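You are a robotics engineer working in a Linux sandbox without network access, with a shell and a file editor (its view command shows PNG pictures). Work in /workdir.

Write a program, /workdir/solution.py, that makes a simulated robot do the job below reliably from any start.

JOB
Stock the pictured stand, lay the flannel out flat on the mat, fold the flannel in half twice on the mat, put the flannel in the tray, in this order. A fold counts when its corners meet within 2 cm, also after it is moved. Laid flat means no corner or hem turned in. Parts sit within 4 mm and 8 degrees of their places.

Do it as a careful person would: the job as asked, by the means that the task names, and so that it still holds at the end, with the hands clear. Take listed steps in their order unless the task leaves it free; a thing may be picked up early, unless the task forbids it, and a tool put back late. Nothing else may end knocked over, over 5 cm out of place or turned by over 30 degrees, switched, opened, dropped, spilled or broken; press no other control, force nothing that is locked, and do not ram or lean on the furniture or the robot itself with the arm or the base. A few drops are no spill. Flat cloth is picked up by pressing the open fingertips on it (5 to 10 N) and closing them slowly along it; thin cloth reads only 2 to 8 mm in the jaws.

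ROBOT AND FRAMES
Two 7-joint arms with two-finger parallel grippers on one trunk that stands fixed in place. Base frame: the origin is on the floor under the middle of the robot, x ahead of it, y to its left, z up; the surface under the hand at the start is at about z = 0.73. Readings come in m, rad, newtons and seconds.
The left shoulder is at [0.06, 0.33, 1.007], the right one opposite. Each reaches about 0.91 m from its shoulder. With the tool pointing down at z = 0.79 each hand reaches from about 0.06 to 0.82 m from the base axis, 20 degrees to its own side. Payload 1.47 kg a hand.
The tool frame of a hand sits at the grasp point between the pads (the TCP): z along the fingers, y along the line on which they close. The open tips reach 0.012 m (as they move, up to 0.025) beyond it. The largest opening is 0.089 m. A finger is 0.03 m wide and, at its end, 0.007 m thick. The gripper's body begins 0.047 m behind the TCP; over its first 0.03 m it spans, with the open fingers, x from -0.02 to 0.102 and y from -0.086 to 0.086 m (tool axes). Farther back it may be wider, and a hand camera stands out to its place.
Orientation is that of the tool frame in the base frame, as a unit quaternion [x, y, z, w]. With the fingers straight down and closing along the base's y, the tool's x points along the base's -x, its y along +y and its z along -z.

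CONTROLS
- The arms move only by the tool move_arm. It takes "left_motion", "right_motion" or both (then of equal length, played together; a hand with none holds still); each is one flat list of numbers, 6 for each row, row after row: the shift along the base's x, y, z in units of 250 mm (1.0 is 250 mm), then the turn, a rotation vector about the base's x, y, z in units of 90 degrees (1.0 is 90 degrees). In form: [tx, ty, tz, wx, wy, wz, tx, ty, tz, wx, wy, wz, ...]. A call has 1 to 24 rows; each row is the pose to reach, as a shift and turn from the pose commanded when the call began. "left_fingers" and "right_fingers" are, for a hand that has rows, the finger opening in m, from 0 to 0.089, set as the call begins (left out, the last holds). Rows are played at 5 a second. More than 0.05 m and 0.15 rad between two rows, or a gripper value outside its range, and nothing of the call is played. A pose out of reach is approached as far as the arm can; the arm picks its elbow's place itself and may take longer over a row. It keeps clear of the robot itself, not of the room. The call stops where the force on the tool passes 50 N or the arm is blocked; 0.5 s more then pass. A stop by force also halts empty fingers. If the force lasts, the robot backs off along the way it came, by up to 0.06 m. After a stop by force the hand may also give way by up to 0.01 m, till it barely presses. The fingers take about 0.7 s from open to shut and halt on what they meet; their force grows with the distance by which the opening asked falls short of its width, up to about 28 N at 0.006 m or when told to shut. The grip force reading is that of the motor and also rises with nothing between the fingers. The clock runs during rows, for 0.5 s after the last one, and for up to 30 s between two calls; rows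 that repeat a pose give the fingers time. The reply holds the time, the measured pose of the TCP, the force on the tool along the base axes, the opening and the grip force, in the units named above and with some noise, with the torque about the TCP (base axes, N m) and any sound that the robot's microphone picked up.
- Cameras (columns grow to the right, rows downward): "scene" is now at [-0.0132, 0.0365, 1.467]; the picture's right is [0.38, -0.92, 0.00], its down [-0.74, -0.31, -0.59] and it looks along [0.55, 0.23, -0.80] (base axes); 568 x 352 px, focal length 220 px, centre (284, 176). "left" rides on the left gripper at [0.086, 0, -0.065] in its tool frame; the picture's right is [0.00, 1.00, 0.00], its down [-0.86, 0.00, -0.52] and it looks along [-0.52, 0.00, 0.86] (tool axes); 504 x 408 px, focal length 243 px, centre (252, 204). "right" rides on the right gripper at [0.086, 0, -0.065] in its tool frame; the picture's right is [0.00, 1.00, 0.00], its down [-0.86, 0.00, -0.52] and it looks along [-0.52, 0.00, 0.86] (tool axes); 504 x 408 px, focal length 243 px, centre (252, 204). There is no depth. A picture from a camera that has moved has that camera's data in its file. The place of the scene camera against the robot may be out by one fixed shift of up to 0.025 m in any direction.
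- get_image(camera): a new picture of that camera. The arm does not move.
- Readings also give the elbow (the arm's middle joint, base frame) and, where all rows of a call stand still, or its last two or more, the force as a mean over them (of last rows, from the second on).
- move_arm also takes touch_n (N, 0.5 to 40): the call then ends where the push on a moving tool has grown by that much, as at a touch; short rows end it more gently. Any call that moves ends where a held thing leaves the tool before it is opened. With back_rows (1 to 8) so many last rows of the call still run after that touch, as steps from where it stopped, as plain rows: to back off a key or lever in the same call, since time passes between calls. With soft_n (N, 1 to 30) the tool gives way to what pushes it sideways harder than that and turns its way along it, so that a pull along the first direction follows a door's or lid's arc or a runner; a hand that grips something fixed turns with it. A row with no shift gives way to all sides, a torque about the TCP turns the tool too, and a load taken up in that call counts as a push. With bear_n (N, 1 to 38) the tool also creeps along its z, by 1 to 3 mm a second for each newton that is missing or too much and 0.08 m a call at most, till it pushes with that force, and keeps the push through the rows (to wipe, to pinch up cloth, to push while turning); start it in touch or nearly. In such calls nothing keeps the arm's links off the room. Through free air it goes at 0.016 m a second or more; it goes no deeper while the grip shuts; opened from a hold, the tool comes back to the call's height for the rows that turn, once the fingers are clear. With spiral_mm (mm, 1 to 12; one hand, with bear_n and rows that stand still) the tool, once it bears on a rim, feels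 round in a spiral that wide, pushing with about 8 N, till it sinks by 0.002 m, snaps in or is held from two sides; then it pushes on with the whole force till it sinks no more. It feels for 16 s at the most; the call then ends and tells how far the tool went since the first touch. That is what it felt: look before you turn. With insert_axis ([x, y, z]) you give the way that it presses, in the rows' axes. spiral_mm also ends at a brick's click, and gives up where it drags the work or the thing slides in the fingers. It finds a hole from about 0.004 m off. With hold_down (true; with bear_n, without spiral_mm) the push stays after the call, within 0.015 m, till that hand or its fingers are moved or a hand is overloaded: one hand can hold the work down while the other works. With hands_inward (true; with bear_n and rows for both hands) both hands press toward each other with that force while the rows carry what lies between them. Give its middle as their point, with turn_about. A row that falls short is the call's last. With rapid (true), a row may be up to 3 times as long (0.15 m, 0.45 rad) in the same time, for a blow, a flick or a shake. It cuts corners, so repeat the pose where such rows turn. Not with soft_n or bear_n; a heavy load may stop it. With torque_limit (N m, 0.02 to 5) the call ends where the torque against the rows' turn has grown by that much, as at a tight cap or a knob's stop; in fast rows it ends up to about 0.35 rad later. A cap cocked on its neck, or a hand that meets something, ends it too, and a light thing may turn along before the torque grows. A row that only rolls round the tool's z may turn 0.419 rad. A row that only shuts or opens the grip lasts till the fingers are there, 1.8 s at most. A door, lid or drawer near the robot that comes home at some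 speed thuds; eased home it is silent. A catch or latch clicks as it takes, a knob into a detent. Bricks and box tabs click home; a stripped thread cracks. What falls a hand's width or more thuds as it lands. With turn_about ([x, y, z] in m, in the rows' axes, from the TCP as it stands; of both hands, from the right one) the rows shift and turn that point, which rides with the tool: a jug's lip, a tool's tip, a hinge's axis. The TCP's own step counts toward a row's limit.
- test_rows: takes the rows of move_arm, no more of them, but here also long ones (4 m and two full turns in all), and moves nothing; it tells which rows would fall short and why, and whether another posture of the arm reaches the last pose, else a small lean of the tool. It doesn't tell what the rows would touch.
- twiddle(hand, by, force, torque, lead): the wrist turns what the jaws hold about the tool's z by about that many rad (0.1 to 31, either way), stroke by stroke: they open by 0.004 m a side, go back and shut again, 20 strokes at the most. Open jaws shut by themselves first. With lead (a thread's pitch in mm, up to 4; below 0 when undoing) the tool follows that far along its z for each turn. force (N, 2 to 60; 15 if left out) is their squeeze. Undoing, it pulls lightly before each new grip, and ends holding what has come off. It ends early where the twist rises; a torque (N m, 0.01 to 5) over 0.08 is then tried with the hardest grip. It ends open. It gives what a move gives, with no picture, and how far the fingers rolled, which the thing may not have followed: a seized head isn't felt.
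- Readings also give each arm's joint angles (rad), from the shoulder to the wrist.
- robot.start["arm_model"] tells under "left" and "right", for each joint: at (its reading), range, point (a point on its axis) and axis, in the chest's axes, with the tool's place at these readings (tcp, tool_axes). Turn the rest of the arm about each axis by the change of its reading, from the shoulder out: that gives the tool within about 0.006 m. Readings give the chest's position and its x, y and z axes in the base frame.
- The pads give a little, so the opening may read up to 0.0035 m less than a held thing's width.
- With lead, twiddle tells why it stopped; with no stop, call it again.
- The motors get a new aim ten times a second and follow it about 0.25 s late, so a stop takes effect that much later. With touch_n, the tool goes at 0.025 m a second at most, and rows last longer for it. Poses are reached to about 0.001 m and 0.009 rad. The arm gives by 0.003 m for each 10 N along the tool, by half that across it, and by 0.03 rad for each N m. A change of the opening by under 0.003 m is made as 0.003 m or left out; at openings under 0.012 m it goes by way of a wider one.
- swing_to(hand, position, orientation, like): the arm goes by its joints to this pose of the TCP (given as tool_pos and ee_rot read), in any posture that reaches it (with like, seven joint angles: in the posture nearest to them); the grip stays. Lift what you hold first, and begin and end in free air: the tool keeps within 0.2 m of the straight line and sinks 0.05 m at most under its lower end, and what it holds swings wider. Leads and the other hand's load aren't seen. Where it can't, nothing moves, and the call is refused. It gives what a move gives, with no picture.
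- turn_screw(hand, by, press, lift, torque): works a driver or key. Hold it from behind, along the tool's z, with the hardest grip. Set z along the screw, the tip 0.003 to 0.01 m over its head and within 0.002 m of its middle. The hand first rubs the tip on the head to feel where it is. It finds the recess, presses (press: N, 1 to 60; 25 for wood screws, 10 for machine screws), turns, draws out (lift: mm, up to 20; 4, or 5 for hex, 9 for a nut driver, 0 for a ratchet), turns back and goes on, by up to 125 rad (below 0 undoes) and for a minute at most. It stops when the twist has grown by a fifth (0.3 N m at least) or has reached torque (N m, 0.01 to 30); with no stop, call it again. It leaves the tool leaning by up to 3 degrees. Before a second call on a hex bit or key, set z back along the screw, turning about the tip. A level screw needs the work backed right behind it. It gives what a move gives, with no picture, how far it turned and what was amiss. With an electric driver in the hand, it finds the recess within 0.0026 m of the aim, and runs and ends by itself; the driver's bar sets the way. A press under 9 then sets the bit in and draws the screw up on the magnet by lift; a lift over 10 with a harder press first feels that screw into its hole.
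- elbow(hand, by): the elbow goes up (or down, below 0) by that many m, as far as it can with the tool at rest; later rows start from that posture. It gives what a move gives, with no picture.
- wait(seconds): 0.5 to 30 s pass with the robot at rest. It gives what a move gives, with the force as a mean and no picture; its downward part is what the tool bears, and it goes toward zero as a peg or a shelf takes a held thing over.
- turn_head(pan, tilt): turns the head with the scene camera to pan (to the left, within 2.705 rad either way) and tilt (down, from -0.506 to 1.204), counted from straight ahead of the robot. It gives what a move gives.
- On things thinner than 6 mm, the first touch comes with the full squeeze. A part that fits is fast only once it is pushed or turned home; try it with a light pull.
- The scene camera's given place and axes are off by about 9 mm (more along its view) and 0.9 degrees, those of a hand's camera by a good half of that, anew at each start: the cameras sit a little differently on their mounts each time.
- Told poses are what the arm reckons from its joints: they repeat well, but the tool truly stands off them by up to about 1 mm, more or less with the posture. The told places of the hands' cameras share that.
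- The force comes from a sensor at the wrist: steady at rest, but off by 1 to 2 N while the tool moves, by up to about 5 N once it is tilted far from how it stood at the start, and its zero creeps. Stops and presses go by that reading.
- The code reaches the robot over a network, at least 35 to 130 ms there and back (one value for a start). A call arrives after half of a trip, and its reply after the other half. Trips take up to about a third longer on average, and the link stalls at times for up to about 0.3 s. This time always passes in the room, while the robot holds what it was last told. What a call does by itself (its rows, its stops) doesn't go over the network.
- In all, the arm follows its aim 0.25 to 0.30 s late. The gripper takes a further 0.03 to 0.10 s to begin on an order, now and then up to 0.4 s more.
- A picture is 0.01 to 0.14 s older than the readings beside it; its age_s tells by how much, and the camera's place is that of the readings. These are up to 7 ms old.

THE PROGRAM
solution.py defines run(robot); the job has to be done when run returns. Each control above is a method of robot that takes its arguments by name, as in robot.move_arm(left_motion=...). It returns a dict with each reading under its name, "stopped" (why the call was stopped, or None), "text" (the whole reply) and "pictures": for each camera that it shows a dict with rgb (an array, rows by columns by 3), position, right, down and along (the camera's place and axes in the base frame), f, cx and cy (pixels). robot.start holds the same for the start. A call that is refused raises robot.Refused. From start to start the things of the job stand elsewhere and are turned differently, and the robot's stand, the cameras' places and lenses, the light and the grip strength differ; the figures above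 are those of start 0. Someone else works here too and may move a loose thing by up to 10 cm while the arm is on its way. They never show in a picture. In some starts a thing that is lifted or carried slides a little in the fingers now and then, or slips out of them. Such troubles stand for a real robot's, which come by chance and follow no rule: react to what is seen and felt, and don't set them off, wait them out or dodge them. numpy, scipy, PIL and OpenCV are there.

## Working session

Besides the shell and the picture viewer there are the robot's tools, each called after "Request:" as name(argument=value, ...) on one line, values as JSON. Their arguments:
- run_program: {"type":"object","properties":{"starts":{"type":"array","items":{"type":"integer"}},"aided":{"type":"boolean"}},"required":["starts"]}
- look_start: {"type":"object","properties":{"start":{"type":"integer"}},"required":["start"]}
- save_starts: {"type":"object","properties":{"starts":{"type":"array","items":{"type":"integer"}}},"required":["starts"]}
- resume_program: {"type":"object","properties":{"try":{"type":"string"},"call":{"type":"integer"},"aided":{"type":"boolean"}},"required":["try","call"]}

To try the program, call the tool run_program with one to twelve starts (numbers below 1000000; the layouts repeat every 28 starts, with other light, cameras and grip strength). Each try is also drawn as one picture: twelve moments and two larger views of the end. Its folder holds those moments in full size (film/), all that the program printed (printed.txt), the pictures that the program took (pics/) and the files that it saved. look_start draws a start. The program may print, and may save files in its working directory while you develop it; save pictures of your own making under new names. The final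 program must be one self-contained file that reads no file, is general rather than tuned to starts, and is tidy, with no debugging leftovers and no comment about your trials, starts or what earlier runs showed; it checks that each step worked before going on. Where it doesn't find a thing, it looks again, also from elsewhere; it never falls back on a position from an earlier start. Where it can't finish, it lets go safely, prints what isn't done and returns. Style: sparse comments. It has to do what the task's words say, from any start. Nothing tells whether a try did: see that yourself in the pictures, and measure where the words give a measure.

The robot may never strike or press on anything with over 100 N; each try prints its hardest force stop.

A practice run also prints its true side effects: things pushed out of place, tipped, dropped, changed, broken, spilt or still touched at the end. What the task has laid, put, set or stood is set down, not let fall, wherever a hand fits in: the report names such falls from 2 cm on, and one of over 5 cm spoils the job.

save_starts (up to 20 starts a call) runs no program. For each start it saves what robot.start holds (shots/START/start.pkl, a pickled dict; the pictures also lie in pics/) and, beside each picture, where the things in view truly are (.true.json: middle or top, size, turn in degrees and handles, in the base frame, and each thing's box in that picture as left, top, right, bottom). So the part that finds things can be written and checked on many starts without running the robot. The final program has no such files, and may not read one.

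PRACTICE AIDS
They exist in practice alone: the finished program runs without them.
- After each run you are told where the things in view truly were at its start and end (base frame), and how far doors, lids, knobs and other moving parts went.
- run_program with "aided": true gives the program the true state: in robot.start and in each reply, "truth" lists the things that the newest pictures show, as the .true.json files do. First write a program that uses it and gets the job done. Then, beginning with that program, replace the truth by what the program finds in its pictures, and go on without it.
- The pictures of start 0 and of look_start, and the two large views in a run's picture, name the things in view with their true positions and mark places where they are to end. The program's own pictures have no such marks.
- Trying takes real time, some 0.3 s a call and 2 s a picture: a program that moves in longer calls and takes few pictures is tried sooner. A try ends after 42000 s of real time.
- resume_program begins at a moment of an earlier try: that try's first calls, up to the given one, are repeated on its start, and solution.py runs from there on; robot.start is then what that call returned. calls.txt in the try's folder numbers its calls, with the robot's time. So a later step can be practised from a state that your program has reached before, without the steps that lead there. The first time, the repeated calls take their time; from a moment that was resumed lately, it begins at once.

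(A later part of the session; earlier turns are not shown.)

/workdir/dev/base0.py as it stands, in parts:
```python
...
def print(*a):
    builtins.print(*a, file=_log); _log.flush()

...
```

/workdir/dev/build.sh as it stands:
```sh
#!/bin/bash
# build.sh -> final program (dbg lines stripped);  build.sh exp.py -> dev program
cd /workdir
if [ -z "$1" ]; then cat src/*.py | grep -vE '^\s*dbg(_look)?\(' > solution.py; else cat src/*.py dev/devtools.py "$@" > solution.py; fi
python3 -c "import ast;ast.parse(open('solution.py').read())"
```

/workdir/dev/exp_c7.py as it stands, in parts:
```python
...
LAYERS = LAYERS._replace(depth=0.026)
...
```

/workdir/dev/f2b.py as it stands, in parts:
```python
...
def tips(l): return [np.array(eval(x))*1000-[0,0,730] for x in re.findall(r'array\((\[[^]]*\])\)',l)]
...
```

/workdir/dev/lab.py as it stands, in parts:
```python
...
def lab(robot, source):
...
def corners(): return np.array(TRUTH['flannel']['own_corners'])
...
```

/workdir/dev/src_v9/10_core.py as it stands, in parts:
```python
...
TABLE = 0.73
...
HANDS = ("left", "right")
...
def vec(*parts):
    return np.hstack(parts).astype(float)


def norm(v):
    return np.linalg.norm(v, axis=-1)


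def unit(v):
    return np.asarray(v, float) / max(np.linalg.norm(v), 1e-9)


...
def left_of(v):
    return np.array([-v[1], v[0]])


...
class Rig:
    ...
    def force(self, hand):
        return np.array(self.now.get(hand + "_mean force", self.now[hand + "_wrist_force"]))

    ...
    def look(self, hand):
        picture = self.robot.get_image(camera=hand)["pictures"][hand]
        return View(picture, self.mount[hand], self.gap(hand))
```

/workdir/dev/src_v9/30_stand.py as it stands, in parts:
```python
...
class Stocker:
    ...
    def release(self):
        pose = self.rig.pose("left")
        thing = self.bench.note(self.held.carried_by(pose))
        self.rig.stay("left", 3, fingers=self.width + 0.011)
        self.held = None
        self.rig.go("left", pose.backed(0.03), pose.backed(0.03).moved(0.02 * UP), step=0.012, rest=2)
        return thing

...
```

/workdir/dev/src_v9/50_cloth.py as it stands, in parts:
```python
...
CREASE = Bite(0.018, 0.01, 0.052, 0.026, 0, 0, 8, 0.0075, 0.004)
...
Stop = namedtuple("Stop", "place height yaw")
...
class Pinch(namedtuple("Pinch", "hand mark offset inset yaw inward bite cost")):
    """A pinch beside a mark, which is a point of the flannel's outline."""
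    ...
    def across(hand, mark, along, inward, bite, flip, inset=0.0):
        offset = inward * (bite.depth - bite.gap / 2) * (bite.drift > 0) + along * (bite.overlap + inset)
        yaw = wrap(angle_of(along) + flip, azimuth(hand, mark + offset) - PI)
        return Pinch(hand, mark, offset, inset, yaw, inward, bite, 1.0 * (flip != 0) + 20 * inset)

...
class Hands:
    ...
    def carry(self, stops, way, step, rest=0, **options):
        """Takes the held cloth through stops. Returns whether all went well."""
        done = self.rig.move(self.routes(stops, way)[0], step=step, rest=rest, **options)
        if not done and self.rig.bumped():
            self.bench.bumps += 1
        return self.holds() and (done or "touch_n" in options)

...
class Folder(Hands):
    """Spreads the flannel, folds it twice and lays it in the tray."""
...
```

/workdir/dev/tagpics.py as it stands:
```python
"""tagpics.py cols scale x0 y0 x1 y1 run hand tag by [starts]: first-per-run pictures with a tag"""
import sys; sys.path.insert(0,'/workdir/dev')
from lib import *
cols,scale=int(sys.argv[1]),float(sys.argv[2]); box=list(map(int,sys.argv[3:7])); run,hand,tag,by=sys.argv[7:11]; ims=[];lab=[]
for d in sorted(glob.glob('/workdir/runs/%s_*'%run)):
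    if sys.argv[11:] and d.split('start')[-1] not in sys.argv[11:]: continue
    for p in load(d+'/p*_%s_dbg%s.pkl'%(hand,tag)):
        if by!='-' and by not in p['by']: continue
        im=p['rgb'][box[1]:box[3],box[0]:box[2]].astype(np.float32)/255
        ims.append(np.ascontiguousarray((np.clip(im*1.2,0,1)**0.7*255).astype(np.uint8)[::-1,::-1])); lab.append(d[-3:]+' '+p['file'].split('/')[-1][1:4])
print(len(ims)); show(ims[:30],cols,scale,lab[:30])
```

View /workdir/view/a.png

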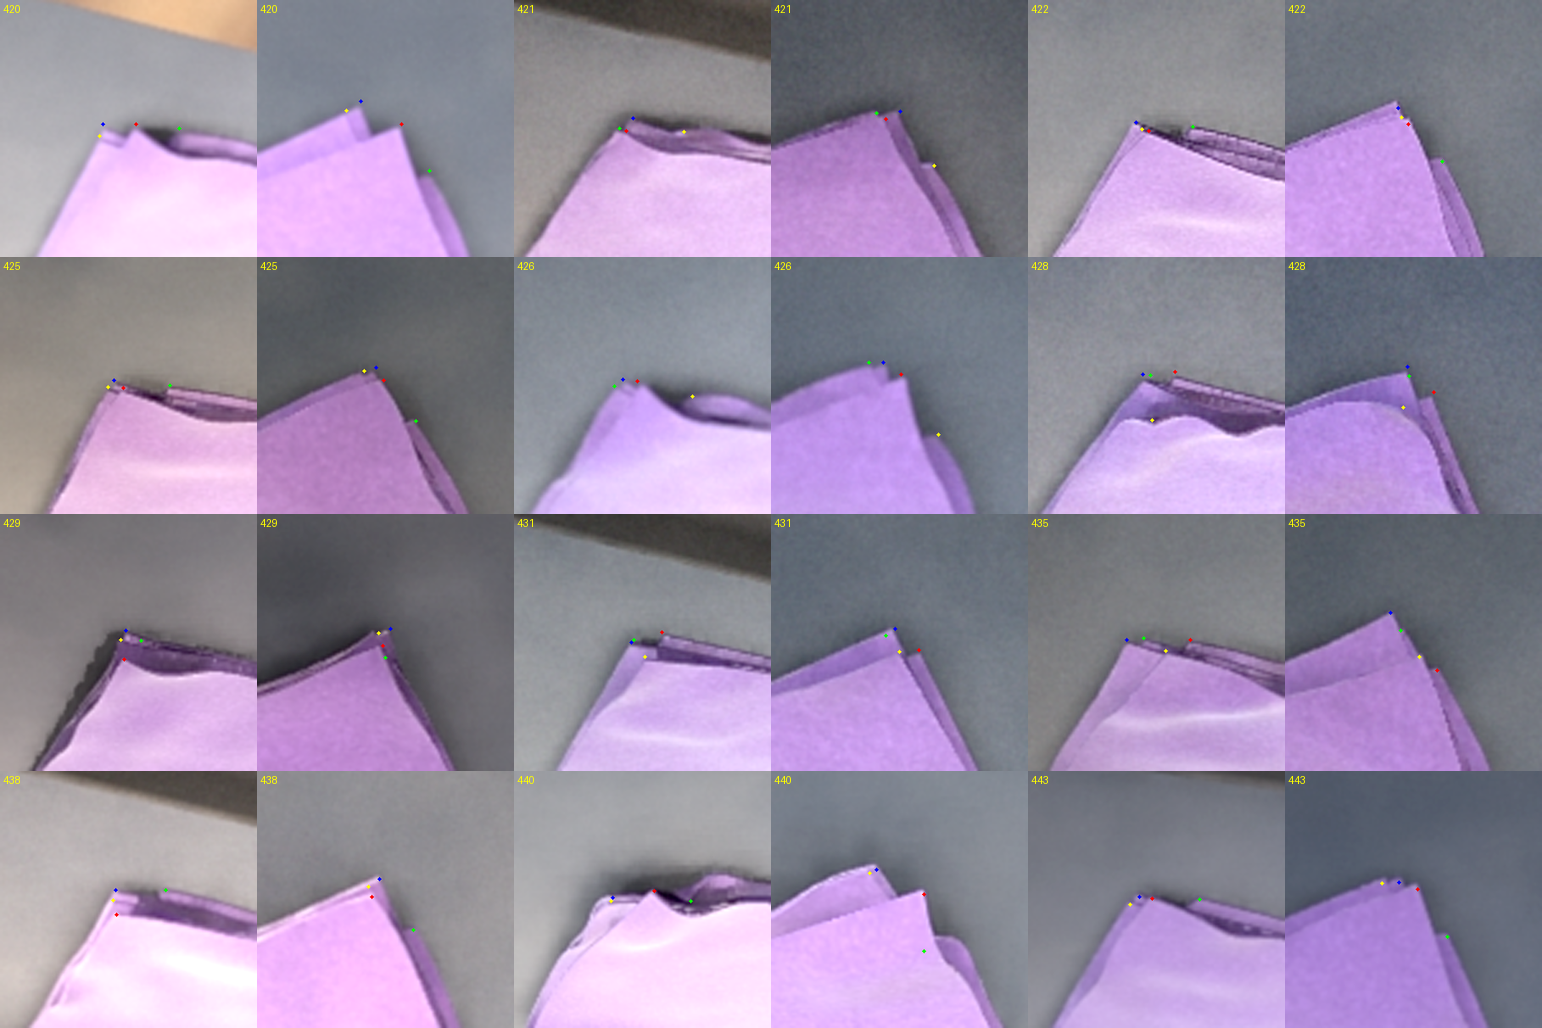

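```bash
cd /workdir; python3 dev/tagpics.py 4 1.0 60 60 444 408 060 right down second_fold
```

```text
12
```

View /workdir/view/a.png

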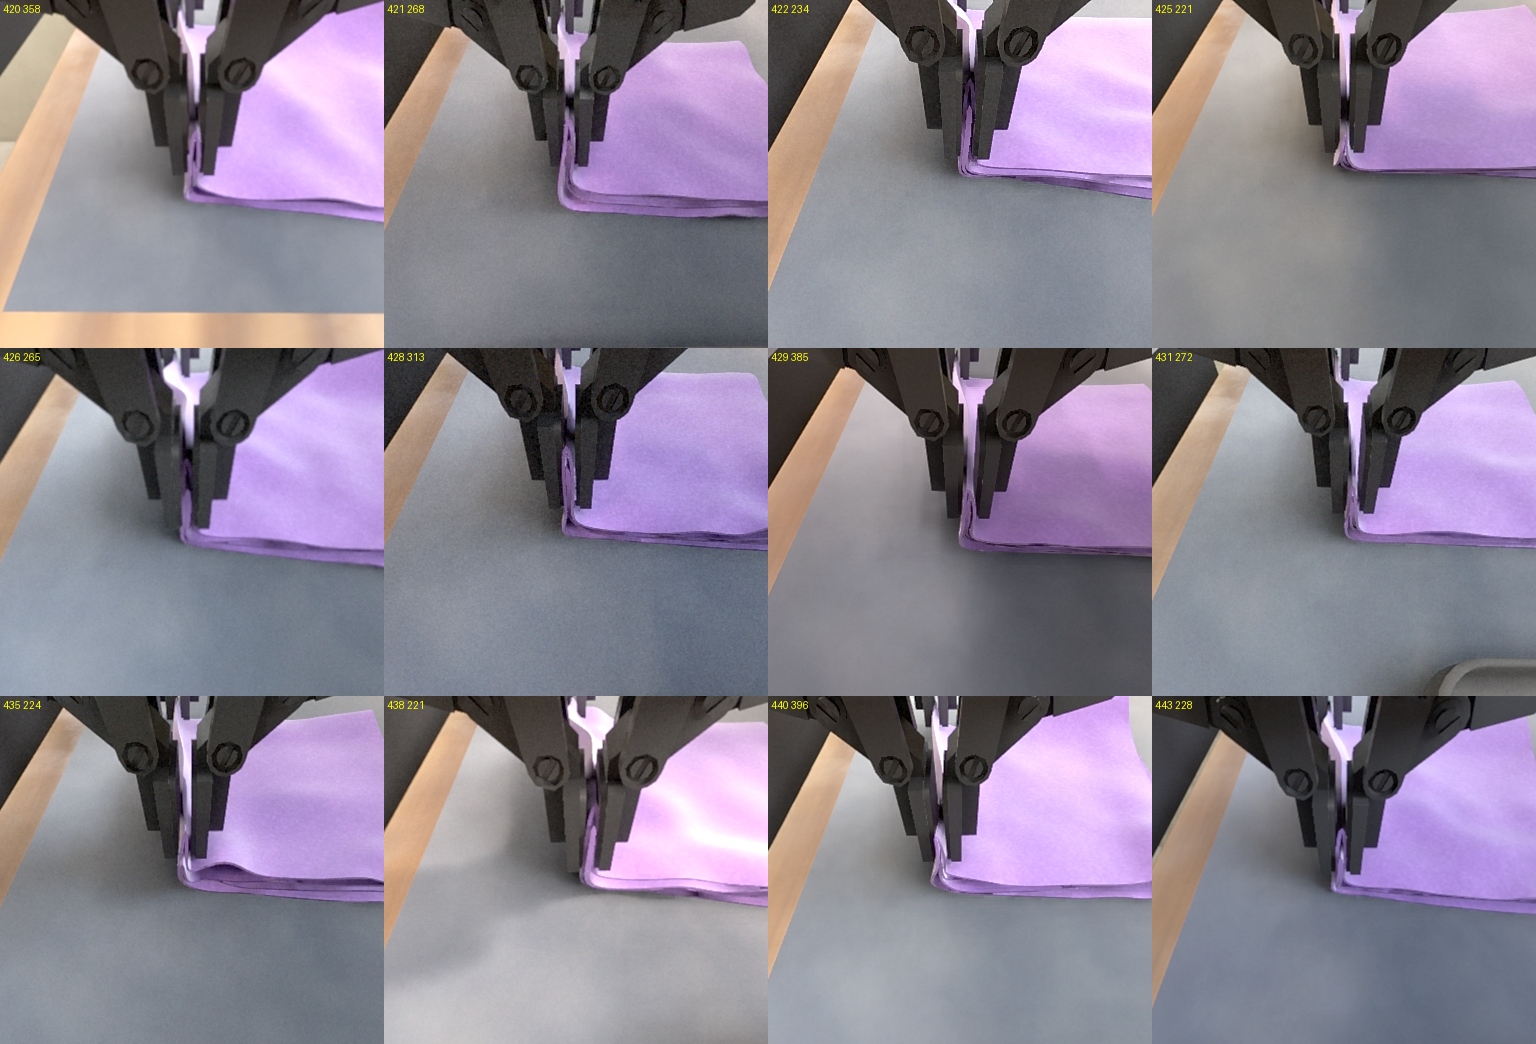

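```bash
cd /workdir; for d in runs/060_*; do echo "== $d"; grep -E "^(lift|slid|low|shut) in" $d/log.txt | cut -c1-100; done
```

```text
== runs/060_start420
lift in15/14 dy29/27 g49.5 [16 15 14 14] [30 27 27 28] top 0.807 F [ 0.  -0.3  0. ] [-0.2 -0.1 -0.4]
slid in36/30 dy31/30 g9.2 [38 30 30 34] [32 31 29 31] top 0.803 F [ 0.04 -0.03  0.31] [-0.01 -0.41 -
low in34/28 dy32/30 g9.2 [37 29 27 31] [32 31 29 32] top 0.789 F [0.   0.21 1.26] [ 0.29 -0.81 -0.37
shut in35/30 dy29/28 g4.3 [39 33 27 32] [29 28 29 30] top 0.789 F [0.03 0.21 1.79] [ 0.24 -0.95 -0.3
== runs/060_start421
lift in20/18 dy27/24 g49.5 [19 17 20 22] [27 24 25 28] top 0.808 F [-0.3  0.5  0.9] [ 0.2 -0.2 -0.4]
slid in39/33 dy29/26 g9.7 [39 33 34 39] [30 27 26 29] top 0.806 F [-0.7  0.1  0.5] [ 0.2 -0.1 -0.4]
low in34/31 dy19/16 g9.9 [34 29 34 35] [27 25  7 11] top 0.788 F [-0.39  2.23  1.94] [-0.05 -1.85 -0
shut in37/34 dy14/11 g4.4 [37 32 37 38] [23 21  2  6] top 0.788 F [-0.07  2.02  2.64] [-0.08 -1.69 -
== runs/060_start422
lift in29/27 dy32/32 g50.4 [30 27 27 28] [34 33 32 30] top 0.822 F [-0.4  0.   0. ] [ 1.2  0.2 -0.5]
slid in44/42 dy32/33 g10.3 [46 43 42 43] [34 33 33 31] top 0.818 F [-0.41  0.17  0.28] [ 0.37  0.09 
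low in42/40 dy32/33 g10.3 [44 41 39 40] [34 33 33 31] top 0.799 F [-0.34  0.14  0.57] [0.57 0.35 0.0
shut in44/42 dy31/31 g5.3 [45 42 42 43] [33 32 30 29] top 0.799 F [-0.37 -0.14  1.07] [0.53 0.36 0.0
== runs/060_start425
lift in16/14 dy28/27 g49.7 [17 14 15 16] [29 27 28 27] top 0.805 F [ 0.7 -0.1  0.2] [-0.1  0.4 -0.2]
slid in29/26 dy31/31 g9.2 [31 27 26 28] [32 31 32 31] top 0.801 F [ 0.4  -0.15  0.29] [ 0.31 -0.11  
low in24/22 dy33/33 g9.2 [26 22 22 23] [34 33 34 33] top 0.785 F [ 0.41 -0.34  2.37] [0.02 0.05 0.13
shut in27/23 dy31/32 g4.0 [27 22 25 28] [32 33 31 30] top 0.785 F [ 0.39 -0.39  3.17] [-0.05  0.33  
== runs/060_start426
lift in31/27 dy31/27 g49.7 [31 27 28 32] [32 26 29 31] top 0.824 F [-0.7  1.   0. ] [ 0.   0.  -0.2]
slid in43/38 dy32/28 g9.5 [41 36 40 45] [33 27 29 31] top 0.82 F [-0.53  0.94 -0.07] [-0.05  0.01  0
low in41/37 dy32/28 g9.5 [39 35 39 44] [33 27 29 31] top 0.8 F [-0.51  1.17 -0.05] [0.12 0.07 0.33]
shut in44/37 dy30/28 g4.3 [39 35 39 49] [33 27 29 27] top 0.8 F [-0.73  1.07  0.  ] [0.04 0.1  0.39]
== runs/060_start428
lift in20/20 dy24/23 g49.7 [20 19 21 21] [25 25 22 24] top 0.807 F [-0.1 -0.2  0.1] [ 0.3 -0.7 -0.2]
slid in38/34 dy25/24 g9.2 [37 34 35 39] [26 26 23 25] top 0.804 F [-0.2  0.1  0. ] [ 0.1 -0.3  0.4]
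low in36/33 dy25/24 g9.2 [36 32 34 36] [24 24 24 26] top 0.791 F [0.12 0.4  1.07] [-0.22 -0.31  0.48
shut in37/34 dy23/22 g4.3 [38 34 34 36] [22 21 23 25] top 0.791 F [0.3  0.24 1.28] [-0.26 -0.36  0.5
== runs/060_start429
lift in15/14 dy28/27 g49.6 [14 14 15 16] [29 27 28 28] top 0.806 F [ 0.1  0.5 -1.6] [-0.6  0.8  0.5]
slid in32/30 dy29/30 g8.8 [33 30 30 32] [28 30 31 30] top 0.802 F [ 0.06  0.42 -0.97] [-0.35  0.66  
low in32/30 dy29/29 g9.2 [33 30 30 32] [28 29 30 30] top 0.786 F [0.24 0.11 0.92] [-0.38  0.81  0.53
shut in35/34 dy24/24 g4.8 [36 33 35 35] [23 24 24 26] top 0.787 F [0.06 0.37 1.31] [-0.43  0.78  0.5
== runs/060_start431
lift in44/44 dy34/34 g49.7 [43 43 45 46] [33 34 35 36] top 0.839 F [ 0.3  0.1 -0.2] [ 0.3  0.1 -0.2]
slid in50/51 dy34/34 g9.2 [53 54 48 48] [32 33 36 37] top 0.835 F [0.36 0.01 0.2 ] [0.08 0.14 0.09]
low in45/47 dy36/35 g9.2 [50 54 41 41] [33 31 39 40] top 0.812 F [ 0.36 -0.04  0.6 ] [0.21 0.24 0.26
shut in45/48 dy35/34 g4.9 [52 57 40 39] [30 28 40 41] top 0.812 F [0.18 0.03 0.62] [0.29 0.29 0.29]
== runs/060_start435
lift in40/40 dy33/33 g49.7 [39 40 41 42] [33 34 32 34] top 0.838 F [ 0.1  0.1 -0.2] [-0.1 -0.4  0.4]
slid in49/49 dy34/33 g9.2 [52 53 45 47] [34 35 32 34] top 0.835 F [ 0.16  0.18 -0.09] [-0.16 -0.23  
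low in47/47 dy33/33 g9.2 [51 52 43 44] [33 34 33 34] top 0.811 F [ 0.09 -0.02 -0.18] [ 0.04 -0.66  0
shut in49/49 dy32/31 g4.0 [62 63 36 37] [27 27 36 37] top 0.812 F [ 0.14 -0.03  0.29] [-0.07 -0.64  
== runs/060_start438
lift in26/26 dy35/34 g50.4 [25 25 27 28] [36 34 35 34] top 0.823 F [-0.1 -0.6 -0.2] [ 0.4  0.  -0.9]
slid in44/43 dy34/33 g10.4 [43 43 44 46] [36 34 33 32] top 0.819 F [-0.1  -0.42 -0.04] [ 0.58  0.1  
low in42/41 dy34/34 g10.4 [42 42 41 43] [36 34 34 33] top 0.8 F [ 0.2  -0.27  0.3 ] [ 0.38  0.08 -0.
shut in43/41 dy34/33 g4.7 [42 41 42 45] [36 34 33 32] top 0.8 F [-0.17 -0.46  0.93] [ 0.34  0.06 -0.
== runs/060_start440
lift in13/12 dy31/31 g49.7 [13 11 13 14] [33 30 32 29] top 0.807 F [ 0.3  0.4 -0.2] [-0.3  0.1 -0.1]
slid in35/27 dy33/33 g8.8 [35 27 28 35] [32 34 33 34] top 0.802 F [ 0.07  0.41 -0.12] [ 0.03  0.43 -
low in32/24 dy33/34 g9.1 [33 25 24 31] [32 34 35 35] top 0.789 F [-0.49  0.36  2.57] [ 0.19  0.28 -0
shut in35/27 dy29/31 g3.9 [38 30 24 32] [25 29 34 33] top 0.789 F [0.03 1.19 2.98] [ 0.17 -0.01 -0.3
== runs/060_start443
lift in40/38 dy37/36 g49.7 [39 36 41 42] [38 36 36 36] top 0.84 F [-0.4 -0.6  0.6] [-0.1 -0.2 -0.7]
slid in53/51 dy36/35 g9.2 [56 53 50 51] [37 35 36 36] top 0.835 F [-0.77 -0.4   0.79] [ 0.16 -0.04 -
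low in49/49 dy37/35 g9.2 [50 52 47 48] [39 34 37 36] top 0.812 F [-0.47 -0.55  1.15] [ 0.25  0.04 -0
shut in48/50 dy37/34 g4.0 [53 58 42 43] [35 29 40 40] top 0.812 F [-0.43 -0.51  1.18] [ 0.19  0.1  -
```

```bash
cd /workdir; cat dev/lab.py; cat dev/lab_m8.py; grep -n "" runs/060_start443/trace.txt | sed -n 214,232p | cut -c1-260; sed -n 215,232p runs/060_start443/calls.txt | cut -c1-150; cat runs/056*/printed.txt | head -30
```

```text
import re, glob
RUN = int(os.path.basename(os.getcwd())[:3])
def lab(robot, source):
    rig = Rig(Spy(robot)); bench = Bench(rig)
    t = open('/workdir/runs/%s/log.txt' % source).read()
    for h, x in zip(HANDS, re.findall(r"array\((\[[^]]*\])\)", t[t.index('wall'):].split('\n')[0])): rig.mount[h] = np.array(eval(x))
    T = {}
    for f in sorted(glob.glob('/workdir/runs/%s/p*.pkl' % source)): T.update(pickle.load(open(f, 'rb'))['truth'])
    def th(shape, t, dy=0): return Thing(shape, np.array(t.get('centre', t.get('top')), float), turned(np.radians(t['yaw'] + dy)))
    bench.note(th(MAT, T['mat'], 90)); bench.note(th(TRAY, T['tray'])); bench.note(th(LEAFLET, T['leaflet'], 90))
    bench.note(th(BOARD, T['polishing board'], 90)); bench.note(th(STAND, T['polishing stand']))
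    bench.wall = bench[MAT].p[1] + 0.6
    print('wall', 0.6, rig.mount)
    return rig, bench
def corners(): return np.array(TRUTH['flannel']['own_corners'])
def snap(rig, tag, hands=HANDS):
    def call():
        for h in hands: rig.look(h)
    call.__code__ = call.__code__.replace(co_name='dbg' + tag)
    call()
    out = []
    for h in hands:
        q = rig.pose(h); tips = q.point([0, 0, tip_reach(rig.gap(h))])
        out.append('%s %s F%.1f Mx%.2f g%.1f' % (h[0], np.round((tips - TABLE * UP) * 1000, 1), rig.force(h)[2], q.rot.inv().apply(rig.now[h + '_moment'])[0], rig.gap(h) * 1000))
    print('%-7s' % tag, 't%.0f' % rig.now['t'], ' | '.join(out), cloth_truth()[10:])
def shift(rig, v, hands=HANDS, **o):
    return rig.move({h: [rig.aim[h].moved(np.asarray(v, float))] for h in hands}, **o)

def run(robot):
    rig, bench = lab(robot, '050_start364'); f = Folder(bench)
    bench.lowest = TABLE + 0.13
    C = f.tips('left')[:2]; D = vec(.4953, .1093); yaw = rig.aim['left'].yaw; a = unit(D - C)
    pair = {'left': Pinch.across('left', C - a * .01, a, left_of(a), CREASE, 0)._replace(yaw=yaw), 'right': Pinch.across('right', D, -a, left_of(a), LAYERS, 0)._replace(yaw=-4.71)}
    base = {'c': np.array([[668, 111, 731], [331, 114, 731], [323, 118, 731], [659, 115, 731]]) / 1000, 'order': [0, 3, 2, 1]}
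    r = Ridge(f, pair['left'], pair['right'], base)
    r.enter(0.115)
    r.both(r.R(0.122, 0.052, 0.42), r.L(0.115, 0)); r.note('slid')
    r.both(r.R(0.116, 0.028, 0.35), r.L(0.09, -0.1, 0.005)); r.note('half')
    r.both(r.R(0.118, 0.007, 0.2), r.L(0.055, -0.15, 0.015)); r.note('low')
    r.shut()
    f.holding = dict(pair)
    spot = f.spot(PI, SIDE / 2, SIDE / 2, 0.11)
    f.carry({hand: stops[:2] for hand, stops in f.moving(pair, spot).items()}, spot.way, 0.022, rest=1)
    snap(rig, 'hang', ['right'])
214:214 enter<_layers<take_both move_arm t=312.4 {} | r [0.4421, 0.2294, 0.8162] F[-0.4, -0.5, 0.7] g0.0497/0.0 J[1.0, 0.7, -0.1, 1.7, 0.7, 0.5, 1.9] 
215:215 enter<_layers<take_both move_arm t=318.4 {'right_fingers': 0.01} | r [0.4421, 0.2294, 0.8161] F[-0.41, -0.46, 0.71] g0.0092/0.5 J[1.0, 0.7, -0.1, 1.7, 0.7, 0.5, 1.9] 
216:216 both<_layers<take_both move_arm t=321.4 {} | l [0.441, 0.2899, 0.8452] F[0.16, -0.04, -0.39] g0.0036/27.6 J[-0.2, -0.1, 0.3, 2.5, 0.1, 0.7, 1.6] | r [0.4421, 0.1541, 0.7963] F[-0.77, -0.4, 0.79] g0.0092/0.0 J[1.0, 0.6, -0.2, 1.9, 0.6, 0.5, 1.9] 
217:217 dbgslid<gaps<note get_image right 
218:218 both<_layers<take_both move_arm t=323.5 {} | l [0.442, 0.2895, 0.8218] F[0.25, 0.04, -0.05] g0.0036/28.3 J[-0.2, -0.0, 0.3, 2.5, 0.0, 0.6, 1.7] | r [0.4417, 0.1535, 0.7721] F[-0.47, -0.55, 1.15] g0.0092/0.0 J[1.0, 0.6, -0.1, 1.8, 0.7, 0.5, 1.9] 
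219:219 dbglow<gaps<note get_image right 
220:220 shut<_layers<take_both move_arm t=324.6 {'right_fingers': 0.0} | r [0.4417, 0.1534, 0.7722] F[-0.43, -0.51, 1.18] g0.004/28.6 J[1.0, 0.6, -0.1, 1.8, 0.7, 0.5, 1.9] 
221:221 dbgshut<gaps<note get_image right 
222:222 carry<take_up<second_fold move_arm t=328.6 {} | l [0.5686, 0.2434, 0.9445] F[0.2, -0.7, -0.6] g0.0036/28.0 J[-0.1, 0.2, 0.3, 1.9, -0.1, 1.1, 1.8] | r [0.5693, 0.1022, 0.9366] F[-0.9, 0.1, 0.5] g0.004/27.9 J[0.9, 0.8, -0.4, 1.0, 0.3, 1.4, 2.2] 
223:223 dbghigh<dbg_look<dbg_look get_image left 
224:224 dbghigh<dbg_look<dbg_look get_image right 
225:225 carry<lay_down<second_fold move_arm t=330.4 {} | l [0.5684, 0.2446, 0.9116] F[0.29, -1.16, -0.24] g0.0036/27.7 J[-0.1, 0.2, 0.3, 1.9, -0.1, 1.0, 1.8] | r [0.5688, 0.1025, 0.9037] F[-0.43, 0.58, 0.34] g0.004/28.1 J[0.9, 0.8, -0.4, 1.1, 0.3, 1.3, 2.2] 
226:226 carry<lay_down<second_fold move_arm t=334.2 {} | l [0.3099, 0.2441, 0.7662] F[0.6, -0.2, 2.3] g0.004/27.7 J[0.0, -0.2, 0.4, 3.0, 0.2, 0.4, 1.8] | r [0.319, 0.1033, 0.7693] F[1.4, -0.4, 7.4] g0.004/28.1 J[1.4, 0.4, -0.3, 2.1, 0.2, 0.6, 2.4] 
227:227 dbgdown<dbg_look<dbg_look get_image left 
228:228 dbgdown<dbg_look<dbg_look get_image right 
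229:229 release<lay_down<second_fold move_arm t=336.8 {'left_fingers': 0.028, 'right_fingers': 0.028} | l [0.3098, 0.2439, 0.7651] F[0.22, -0.04, 0.7] g0.0279/0.0 J[-0.0, -0.2, 0.4, 3.0, 0.2, 0.4, 1.8] | r [0.3188, 0.1036, 0.7703] F[-0.51, -0.5, 0.83] g0.0279/
230:230 carry<release<lay_down move_arm t=338.6 {} | l [0.2978, 0.2441, 0.8165] F[0.1, 0.1, 0.1] g0.0279/0.1 J[0.1, -0.5, 0.4, 3.0, 0.3, 0.7, 1.7] | r [0.306, 0.1018, 0.8147] F[-0.5, -0.5, 0.7] g0.0279/0.1 J[1.4, 0.3, -0.3, 2.1, 0.2, 0.7, 2.5] 
231:231 can_play<travel<park test_rows  ['every row is in reach']
232:232 travel<park<_frun move_arm t=344.0 {} | r [0.3276, -0.1479, 0.9411] F[-0.6, -0.1, 0.7] g0.0279/0.1 J[1.3, -0.6, -0.7, 2.6, -0.4, 1.1, -0.3] 
215 318.4 s move_arm
216 321.4 s move_arm
217 321.5 s get_image
218 323.5 s move_arm
219 323.6 s get_image
220 324.6 s move_arm
221 324.6 s get_image
222 328.6 s move_arm
223 328.7 s get_image
224 328.7 s get_image
225 330.4 s move_arm
226 334.2 s move_arm
227 334.2 s get_image
228 334.3 s get_image
229 336.8 s move_arm
230 338.6 s move_arm
231 338.6 s test_rows
232 344.0 s move_arm
```

```bash
cd /workdir; cat src/10_core.py src/28_bench.py
```

```text
"""Stocks the polishing stand, then spreads the flannel, folds it twice and lays it in the tray."""
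import contextlib
import copy
import itertools
from collections import namedtuple
from functools import cached_property, lru_cache

import cv2
import numpy as np
from scipy import ndimage
from scipy.optimize import least_squares
from scipy.spatial import cKDTree
from scipy.spatial.transform import Rotation as Rot

PI = np.pi
UP = np.array([0.0, 0.0, 1.0])
TABLE = 0.73
BOARD_TOP = TABLE + 0.01
TRAY_FLOOR = TABLE + 0.004
SIDE = 0.335
OPEN = 0.089
HANDS = ("left", "right")
SHOULDER = {"left": np.array([0.06, 0.33, 1.007]), "right": np.array([0.06, -0.33, 1.007])}
CAMERA_MOUNT = np.array([0.086, 0.0, -0.065])
CAMERA_AXES = np.array([[0, 1, 0], [-0.855, 0, -0.519], [-0.519, 0, 0.855]]).T
POINTING_DOWN = Rot.from_quat([0, 1, 0, 0])


class Trouble(Exception):
    """A step could not be done."""


def vec(*parts):
    return np.hstack(parts).astype(float)


def norm(v):
    return np.linalg.norm(v, axis=-1)


def unit(v):
    return np.asarray(v, float) / max(np.linalg.norm(v), 1e-9)


def heading(angle):
    return np.array([np.cos(angle), np.sin(angle)])


def angle_of(v):
    return np.arctan2(v[1], v[0])


def left_of(v):
    return np.array([-v[1], v[0]])


def wrap(angle, about=0.0, period=2 * PI):
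    return (angle - about + period / 2) % period - period / 2 + about


def turned(yaw):
    return Rot.from_rotvec(yaw * UP)


def rises(values, low, high):
    return np.clip((values - low) / (high - low), 0, 1)


def grid(*axes):
    return np.array(list(itertools.product(*axes)), float)


# ---------------------------------------------------------------- the hands

def tip_reach(gap):
    """How far the fingertips stand beyond the TCP; they swing on an arc."""
    return float(np.interp(gap, [0, 0.02, 0.035, 0.05, 0.07, OPEN], [0.0255, 0.0257, 0.025, 0.0235, 0.019, 0.012]))


def finger_points(gap, side, reach):
    return np.vstack([grid((-0.015, 0, 0.015), side * (gap / 2 + vec(0, 0.007 + 0.45 * back)), [reach - back])
                      for back in np.linspace(0, reach + 0.047, 7)])


@lru_cache(maxsize=None)
def hand_points(gap, shut_to):
    """Points all over a hand whose fingers close from one opening to another."""
    body = grid(np.linspace(-0.02, 0.02, 3), np.linspace(-0.086, 0.086, 9), (-0.047, -0.077))
    camera = grid(np.linspace(0.04, 0.102, 4), np.linspace(-0.03, 0.03, 4), (-0.047, -0.09))
    wrist = np.array([vec((0.052 if z < 0.2 else 0.06) * heading(a), -z) for a in np.arange(12) * PI / 6 for z in np.arange(0.09, 0.42, 0.04)])
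    return np.vstack([body, camera, wrist] + [finger_points(gap, side, tip_reach(shut_to)) for side in (-1, 1)])


class Pose:
    """A tool pose: place, yaw (not wrapped) and lean (the level way in which the fingers point, in rad)."""

    def __init__(self, p, yaw, lean=(0.0, 0.0)):
        self.p, self.yaw, self.lean = np.array(p, float), float(yaw), np.array(lean, float)

    @staticmethod
    def of(p, rot, near_yaw):
        z = rot.apply(UP)
        lean = unit(z[:2]) * np.arctan2(norm(z[:2]), -z[2])
        x = (Pose.tilt(lean).inv() * rot).apply([1, 0, 0])
        return Pose(p, wrap(angle_of(-x), near_yaw), lean)

    @staticmethod
    def tilt(lean):
        return Rot.from_rotvec([lean[1], -lean[0], 0.0])

    @staticmethod
    def by_point(place, yaw, lean=(0.0, 0.0), point=(0.0, 0.0, 0.0255)):
        """The pose that brings a point of the tool (the shut fingertips, if none is named) to a place."""
        pose = Pose(place, yaw, lean)
        return pose.moved(-pose.rot.apply(point))

    @cached_property
    def rot(self):
        return Pose.tilt(self.lean) * turned(self.yaw) * POINTING_DOWN

    def point(self, local):
        return self.p + self.rot.apply(local)

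    def moved(self, shift):
        return Pose(self.p + shift, self.yaw, self.lean)

    def at_height(self, z):
        return Pose(vec(self.p[:2], z), self.yaw, self.lean)

    def backed(self, distance):
        return Pose(self.point(-distance * UP), self.yaw, self.lean)

    def toward(self, other, share):
        return Pose(self.p + share * (other.p - self.p), self.yaw + share * (other.yaw - self.yaw),
                    self.lean + share * (other.lean - self.lean))


def azimuth(hand, p):
    return angle_of(np.asarray(p)[:2] - SHOULDER[hand][:2])


def wrist_slack(hand, pose):
    """How far the last joint is from its end stop, in rad; the stop is where the camera faces the shoulder."""
    turn = pose.yaw - azimuth(hand, pose.point([0, 0, -0.25]))
    return min(-0.09 - turn, turn + 6.19)


def reach_slack(hand, pose):
    """How much farther the arm could stretch, in m."""
    axis = pose.rot.apply(UP)
    flange = pose.p - 0.247 * axis - SHOULDER[hand]
    across = flange - axis * (flange @ axis)
    return 0.64 - norm(flange - 0.076 * unit(across))


def within_reach(hand, pose):
    return wrist_slack(hand, pose) > 0.3 and reach_slack(hand, pose) > 0.005


def other_hand(hand):
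    return HANDS[hand == "left"]


def apart(first, second):
    """The room between the two hands at these poses."""
    a, b = (pose.point(hand_points(0.05, 0)) for pose in (first, second))
    return cKDTree(a).query(b)[0].min()


def viewpoint(target, height, yaw, slant=0.0):
    """The pose whose camera is height above the target and sees it clear of the fingers, slant off the plumb line."""
    ahead = heading(yaw)
    eye = vec(np.asarray(target)[:2] - ahead * height * np.tan(slant), TABLE + height)
    return Pose.by_point(eye, yaw, ahead * (slant - 0.3), CAMERA_MOUNT)


class Rig:
    """The robot, with the poses last commanded and the corrections of the hand cameras' mounts."""

    def __init__(self, robot):
        self.robot, self.now, self.sounds = robot, robot.start, ""
        self.aim = {hand: self.pose(hand) for hand in HANDS}
        self.mount = {hand: np.zeros(6) for hand in HANDS}

    def pose(self, hand):
        p, wrist = np.array(self.now[hand + "_tool_pos"]), self.now[hand + "_joint angles"][6]
        near_yaw = azimuth(hand, p) - PI + (wrist if hand == "left" else -wrist)
        return Pose.of(p, Rot.from_quat(self.now[hand + "_ee_rot"]), near_yaw)

    def force(self, hand):
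        return np.array(self.now.get(hand + "_mean force", self.now[hand + "_wrist_force"]))

    def gap(self, hand):
        return self.now[hand + "_finger_gap"]

    def bumped(self):
        return "leant on" in self.now["text"] or "was blocked" in self.now["text"]

    def rows(self, hand, poses):
        start = self.aim[hand]
        back = start.rot.inv()
        return [float(x) for q in poses for x in vec((q.p - start.p) / 0.25, (q.rot * back).as_rotvec() / (PI / 2))]

    def play(self, tracks, fingers=None, **options):
        """Plays a pose a row for each hand. Returns whether all rows ran to their end."""
        count = len(next(iter(tracks.values())))
        for first in range(0, count, 24):
            part = {hand: track[first:first + 24] for hand, track in tracks.items()}
            call = {hand + "_motion": self.rows(hand, poses) for hand, poses in part.items()}
            if fingers is not None and first == 0:
                call.update({hand + "_fingers": float(np.clip(fingers, 0, OPEN)) for hand in part})
            self.now = self.robot.move_arm(**call, **options)
            self.sounds += "".join(text for text in self.now["text"].splitlines() if text.startswith("heard"))
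            whole = not self.now["stopped"] and "out of reach" not in self.now["text"]
            for hand, poses in part.items():
                rested = len(poses) > 1 and poses[-1] is poses[-2] and norm(self.force(hand)) < 2.5
                self.aim[hand] = poses[-1] if whole and not options and not rested else self.pose(hand)
            if not whole:
                return False
        return True

    def tracks(self, routes, step, rest):
        """Cuts routes (waypoints for each hand, None to stay) into rows of at most step metres."""
        tracks = {hand: [self.aim[hand]] for hand in routes}
        for goals in zip(*routes.values()):
            legs = [(track[-1], goal or track[-1]) for track, goal in zip(tracks.values(), goals)]
            size = max(max(norm(b.p - a.p) / step, np.hypot(b.yaw - a.yaw, norm(b.lean - a.lean)) / 0.13) for a, b in legs)
            count = max(1, int(np.ceil(size)))
            for track, (a, b) in zip(tracks.values(), legs):
                track += [a.toward(b, (k + 1) / count) for k in range(count)]
        return {hand: track[1:] + track[-1:] * rest for hand, track in tracks.items()}

    def move(self, routes, step=0.04, fingers=None, rest=0, **options):
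        return self.play(self.tracks(routes, step, rest), fingers, **options)

    def go(self, hand, *route, **options):
        return self.move({hand: route}, **options)

    def stay(self, hands, rows=1, fingers=None, **options):
        hands = [hands] if isinstance(hands, str) else hands
        return self.play({hand: [self.aim[hand]] * rows for hand in hands}, fingers, **options)

    def settle(self, hand, pose, step=0.02):
        """Goes to a pose and works off what the arm misses it by."""
        for _ in range(3):
            if not self.go(hand, pose, step=step, rest=2):
                return False
            there = self.pose(hand)
            if norm(there.p - pose.p) < 0.0004 and (there.rot * pose.rot.inv()).magnitude() < 0.005:
                break
        return True

    def can_play(self, routes):
        """Asks the robot whether the arms could follow these routes."""
        tracks = self.tracks(routes, 0.2, 0)
        count = len(next(iter(tracks.values())))
        picks = np.unique(np.linspace(0, count - 1, min(count, 24)).round().astype(int))
        reply = self.robot.test_rows(**{hand + "_motion": self.rows(hand, [track[k] for k in picks])
                                        for hand, track in tracks.items()})
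        return "every row is in reach" in reply["text"]

    def swing(self, hand, pose):
        """Goes to a pose in free air by the joints, ending with the elbow up."""
        sign, bearing = (-1 if hand == "left" else 1), azimuth(hand, pose.p)
        like = [sign * bearing, 0.0, 0.0, 1.8, 0.0, 1.3, -sign * (pose.yaw - bearing + PI)]
        try:
            self.now = self.robot.swing_to(hand=hand, position=pose.p.tolist(), orientation=pose.rot.as_quat().tolist(),
                                           like=[float(angle) for angle in like])
        except self.robot.Refused:
            return False
        self.aim[hand] = pose
        return self.stay(hand, 2)

    def raise_elbow(self, hand):
        """Gets an elbow that has sunk toward the other arm out of its way."""
        aside = left_of(heading(azimuth(hand, self.aim[hand].p))) @ (self.now[hand + "_elbow"] - SHOULDER[hand])[:2]
        if aside * np.sign(SHOULDER[hand][1]) < -0.05:
            with contextlib.suppress(self.robot.Refused):
                self.now = self.robot.elbow(hand=hand, by=0.1)
            dbg("elbow", hand, aside, self.now[hand + "_elbow"], self.now[hand + "_joint angles"])

    def look(self, hand):
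        picture = self.robot.get_image(camera=hand)["pictures"][hand]
        return View(picture, self.mount[hand], self.gap(hand))


# ---------------------------------------------------------------- the work bench

class Bench:
    """What is known to stand on the table, and moves that keep clear of it."""

    def __init__(self, rig):
        self.rig, self.things, self.bumps = rig, {}, 0
        self.wall, self.lowest = np.inf, TABLE

    def __getitem__(self, shape):
        return self.things[shape]

    def note(self, thing):
        self.things[thing.shape] = thing
        return thing

    def room(self, points, skip=(), floor=TABLE + 0.001):
        """How far points keep from all things but those skipped, beyond the berth that each needs."""
        rooms = [thing.distance(points).min() - shape.berth for shape, thing in self.things.items() if shape not in skip and shape is not MAT]
        sill = 0.055 * (points[:, 2] > TABLE + 0.3)
        return min(rooms + [points[:, 2].min() - floor, self.wall - (points[:, 1] + sill).max()])

    def hand_room(self, pose, gap=OPEN, shut_to=None, **options):
        return self.room(pose.point(hand_points(round(gap, 3), round(gap if shut_to is None else shut_to, 3))), **options)

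    def support(self, place):
        return BOARD_TOP if self[BOARD].inset(place)[0] > 0 else TRAY_FLOOR if self[TRAY].inset(place)[0] > 0 else TABLE

    def route(self, hand, goal, load=None):
        """The lowest clear way up, over and down to a goal; load is a held thing in the tool's frame."""
        start, gap, skip = self.rig.aim[hand], self.rig.gap(hand), [load.shape] if load else []
        points = np.vstack([hand_points(round(gap, 2), 0)] + ([load.hull()] if load else []))
        middle, other = start.toward(goal, 0.5), self.rig.aim[other_hand(hand)]
        inner = Pose(vec(0.38, np.clip(middle.p[1], -0.1, 0.55), 0), middle.yaw)
        aside = [Pose(pose.p + 0.14 * unit((pose.p - other.p) * [1, 1, 0]), pose.yaw) for pose in (start, goal)]
        berth = min(0.04, apart(start, other), apart(goal, other)) - 0.008
        for via in ([], [inner], aside):
            for z in np.arange(max(TABLE + 0.04, self.lowest), TABLE + 0.3, 0.01):
                way = [pose.at_height(max(z, pose.p[2])) for pose in [start] + via + [goal]]
                steps = [a.toward(b, share) for a, b in zip(way, way[1:]) for share in np.linspace(0, 1, 9)]
                if all(self.room(pose.point(points), skip) > (0.006 if load else 0.015) for pose in steps):
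                    if all(apart(pose, other) > berth for pose in steps):
                        return way + [goal]
                    break
        return [start.at_height(max(start.p[2], TABLE + 0.2)), goal.at_height(max(goal.p[2], TABLE + 0.2)), goal]

    def travel(self, hand, goal, load=None, fingers=None):
        """Takes a hand to a goal; where the arm's posture is in the way, it swings into a new one up in the air."""
        rig, route = self.rig, self.route(hand, goal, load)
        if not rig.can_play({hand: route}):
            here = rig.aim[hand]
            above = [pose.at_height(max(pose.p[2], TABLE + 0.18)) for pose in (here, goal)]
            inner = Pose(vec(0.4, np.clip(goal.p[1], -0.1, 0.55), TABLE + 0.2), goal.yaw)
            rig.go(hand, above[0])
            if not rig.swing(hand, inner) or not rig.can_play({hand: self.route(hand, goal, load)}):
                return False
            route = self.route(hand, goal, load)
        arrived = rig.go(hand, *route, step=0.03 if load else 0.045, fingers=fingers, rest=2)
        if not arrived and rig.bumped():
            self.back_off(hand)
        return arrived

    def back_off(self, hand):
        """Frees an arm that has met something: toward the open middle of the table and upright."""
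        self.bumps += 1
        here = self.rig.pose(hand)
        away = vec(0.05 * unit(vec(0.42, 0.25) - here.p[:2]), 0.01)
        self.rig.go(hand, Pose(here.p + away, here.yaw, here.lean / 2), step=0.01, rest=2)
        if self.bumps > 4:
            raise Trouble("an arm keeps meeting something")

    def park(self, hand):
        pose = Pose((0.36, 0.52, TABLE + 0.22), -1.8) if hand == "left" else Pose((0.33, -0.17, TABLE + 0.22), -1.6)
        if norm(self.rig.aim[hand].p - pose.p) > 0.02:
            self.travel(hand, pose)

    def unwind(self, hand):
        """Brings an arm whose shoulder has wound up back into its plain posture."""
        if abs(self.rig.now[hand + "_joint angles"][2]) > 1.1:
            pose = Pose((0.43, 0.38 if hand == "left" else -0.17, TABLE + 0.24), -1.7)
            dbg("unwind", hand, self.rig.now[hand + "_joint angles"])
            if self.travel(hand, pose):
                self.rig.swing(hand, pose)
            dbg("unwound", hand, self.rig.now[hand + "_joint angles"])

    def view_of(self, hand, target, height, yaw, slant):
        """A picture of a spot, from the wanted side or the nearest one that is free and in reach."""
        for turn, more in sorted(grid(np.arange(-3, 3.1, 0.3), (0, 0.2, 0.4)), key=lambda pair: abs(pair[0]) + 2 * pair[1]):
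            pose = viewpoint(target, height, yaw + turn, slant + more)
            if within_reach(hand, pose) and self.hand_room(pose) > 0.015 and self.travel(hand, pose, fingers=OPEN):
                break
        return self.rig.look(hand)

    def find(self, search, views, hand, place, sure=0.35):
        """Notes what a search of the pictures finds; while that is doubtful, the hand looks again from other sides."""
        for attempt in range(4):
            thing = search(views)
            if thing.score > sure:
                return self.note(thing)
            views = views + [self.view_of(hand, place + 0.07 * heading(2 * attempt + k), 0.4, -0.5 - attempt - k, 0.2) for k in (0, 1.5)]
        raise Trouble(f"the {thing.shape.name} was not found")

    def survey(self):
        """Looks round with both hands, calibrates their cameras and finds everything."""
        rig, pictures = self.rig, {hand: [] for hand in HANDS}
        tours = {"left": [((0.56, 0.56), -0.3, 0.25), ((0.36, 0.58), -0.3, 0.1), ((0.46, 0.6), -1.6, 0.15),
                          ((0.39, 0.58), -3.0, 0.2), ((0.46, 0.6), -4.4, 0.3)],
                 "right": [((0.58, 0.14), 0.15, 0.5), ((0.42, -0.04), -0.3, 0.2), ((0.42, -0.1), -1.6, 0.1),
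                           ((0.36, -0.05), -3.0, 0.2), ((0.44, 0.16), -4.4, 0.45)]}
        rig.move({hand: [rig.aim[hand].at_height(max(rig.aim[hand].p[2], TABLE + 0.28))] for hand in HANDS}, fingers=OPEN)
        for stops in zip(*tours.values()):
            rig.move({hand: [viewpoint(target, 0.37, yaw, slant)] for hand, (target, yaw, slant) in zip(tours, stops)}, rest=2)
            for hand in HANDS:
                pictures[hand].append(rig.look(hand).picture)
        rig.move({"left": [Pose((0.4, 0.56, 1.0), -3.0)], "right": [Pose((0.3, -0.22, 1.0), -3.0)]})
        views = {}
        for hand, middle in (("left", (0.45, 0.5)), ("right", (0.45, 0.0))):
            rig.mount[hand] = calibrate(pictures[hand], middle)
            views[hand] = [View(picture, rig.mount[hand]) for picture in pictures[hand]]
        both = views["left"] + views["right"]
        self.find(find_leaflet, both, "left", vec(0.55, 0.2), 0.2)
        self.find(find_mat, both, "left", vec(0.47, 0.2))
        for shape, hand, place, yaws in ((BOARD, "left", vec(0.45, 0.55), np.arange(-0.5, 0.5, 0.03)),
                                         (TRAY, "right", vec(0.45, -0.08), np.arange(0, PI / 2, 0.04))):
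            self.find(lambda seen: find_level(shape, seen, place, yaws), views[hand], hand, place)
        self.wall = find_wall(views["left"], self[BOARD])
        self.note(find_stand(views["left"], self[BOARD].p + [0.04, 0, 0], 0.66))
        for shape in PARTS:
            self.note(find_part(shape, views["left"], self[BOARD].p, 0.62))
```

```bash
cd /workdir; cat > dev/lab_n1.py <<'EOF'
ORDER = [0, 3, 2, 1]
def setup(robot, source, order):
    rig, bench = lab(robot, source); f = Folder(bench)
    bench.lowest = TABLE + 0.13
    C, D = f.tips('left')[:2], f.tips('right')[:2]; a = unit(D - C)
    f.holding = {'left': Pinch.across('left', C, a, left_of(a), CREASE, 0)._replace(yaw=rig.aim['left'].yaw), 'right': Pinch.across('right', D, -a, left_of(a), LAYERS, 0)._replace(yaw=rig.aim['right'].yaw)}
    ORDER[:] = order
    return rig, bench, f
def note(f, tag, hands=('right',)):
    def call():
        for h in hands: f.rig.look(h)
    call.__code__ = call.__code__.replace(co_name='dbg' + tag)
    call()
    c = corners()[ORDER]; e = np.round((c - f.tips('right')) * 1000).astype(int); r = np.round((c - c[1]) * 1000).astype(int)
    builtins.print('%-6s' % tag, 'tips z%.0f' % (1000 * (f.tips('right')[2] - TABLE)), 'F%.1f,%.1f' % (f.rig.force('left')[2], f.rig.force('right')[2]), 'dx', e[:, 0], 'dz', -e[:, 2], 'rel x', r[:, 0], 'y', r[:, 1], 'z', np.round((c[:, 2] - TABLE) * 1000).astype(int), 'A%.0f' % (1000 * max(norm(a - b) for a in c for b in c)))
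def along(f, path, ys, x0, step=0.022, rest=1):
    f.carry({h: [Stop(vec(x0 + s, ys[h]), up, f.rig.aim[h].yaw) for s, up in path] for h in HANDS}, vec(-1, 0), step, rest=rest)
def run(robot):
    rig, bench, f = setup(robot, '060_start443', [0, 3, 2, 1])
    ys = {'left': .244, 'right': .103}; x0 = .312
    along(f, [(.13, .18), (.255, .18)], ys, x0); note(f, 'high')
    along(f, [(.255, .147)], ys, x0, rest=2); note(f, 'a')
    along(f, [(.19, .118)], ys, x0); note(f, 'b')
    along(f, [(.13, .085)], ys, x0); note(f, 'c')
    along(f, [(.07, .05)], ys, x0); note(f, 'd')
    along(f, [(.02, .026)], ys, x0); note(f, 'e')
    along(f, [(0, .018)], ys, x0); note(f, 'f')
    along(f, [(.03, .06), (.12, .18), (.255, .18)], ys, x0); note(f, 'high2')
    along(f, [(.255, .147)], ys, x0, rest=2)
    along(f, [(.116, .122), (.03, .037), (.012, .018), (0, .01)], ys, x0); note(f, 'down2')
    f.release(vec(-1, 0)); note(f, 'free')
EOF
dev/build.sh dev/lab.py dev/lab_n1.py
```

```text
(no output)
```

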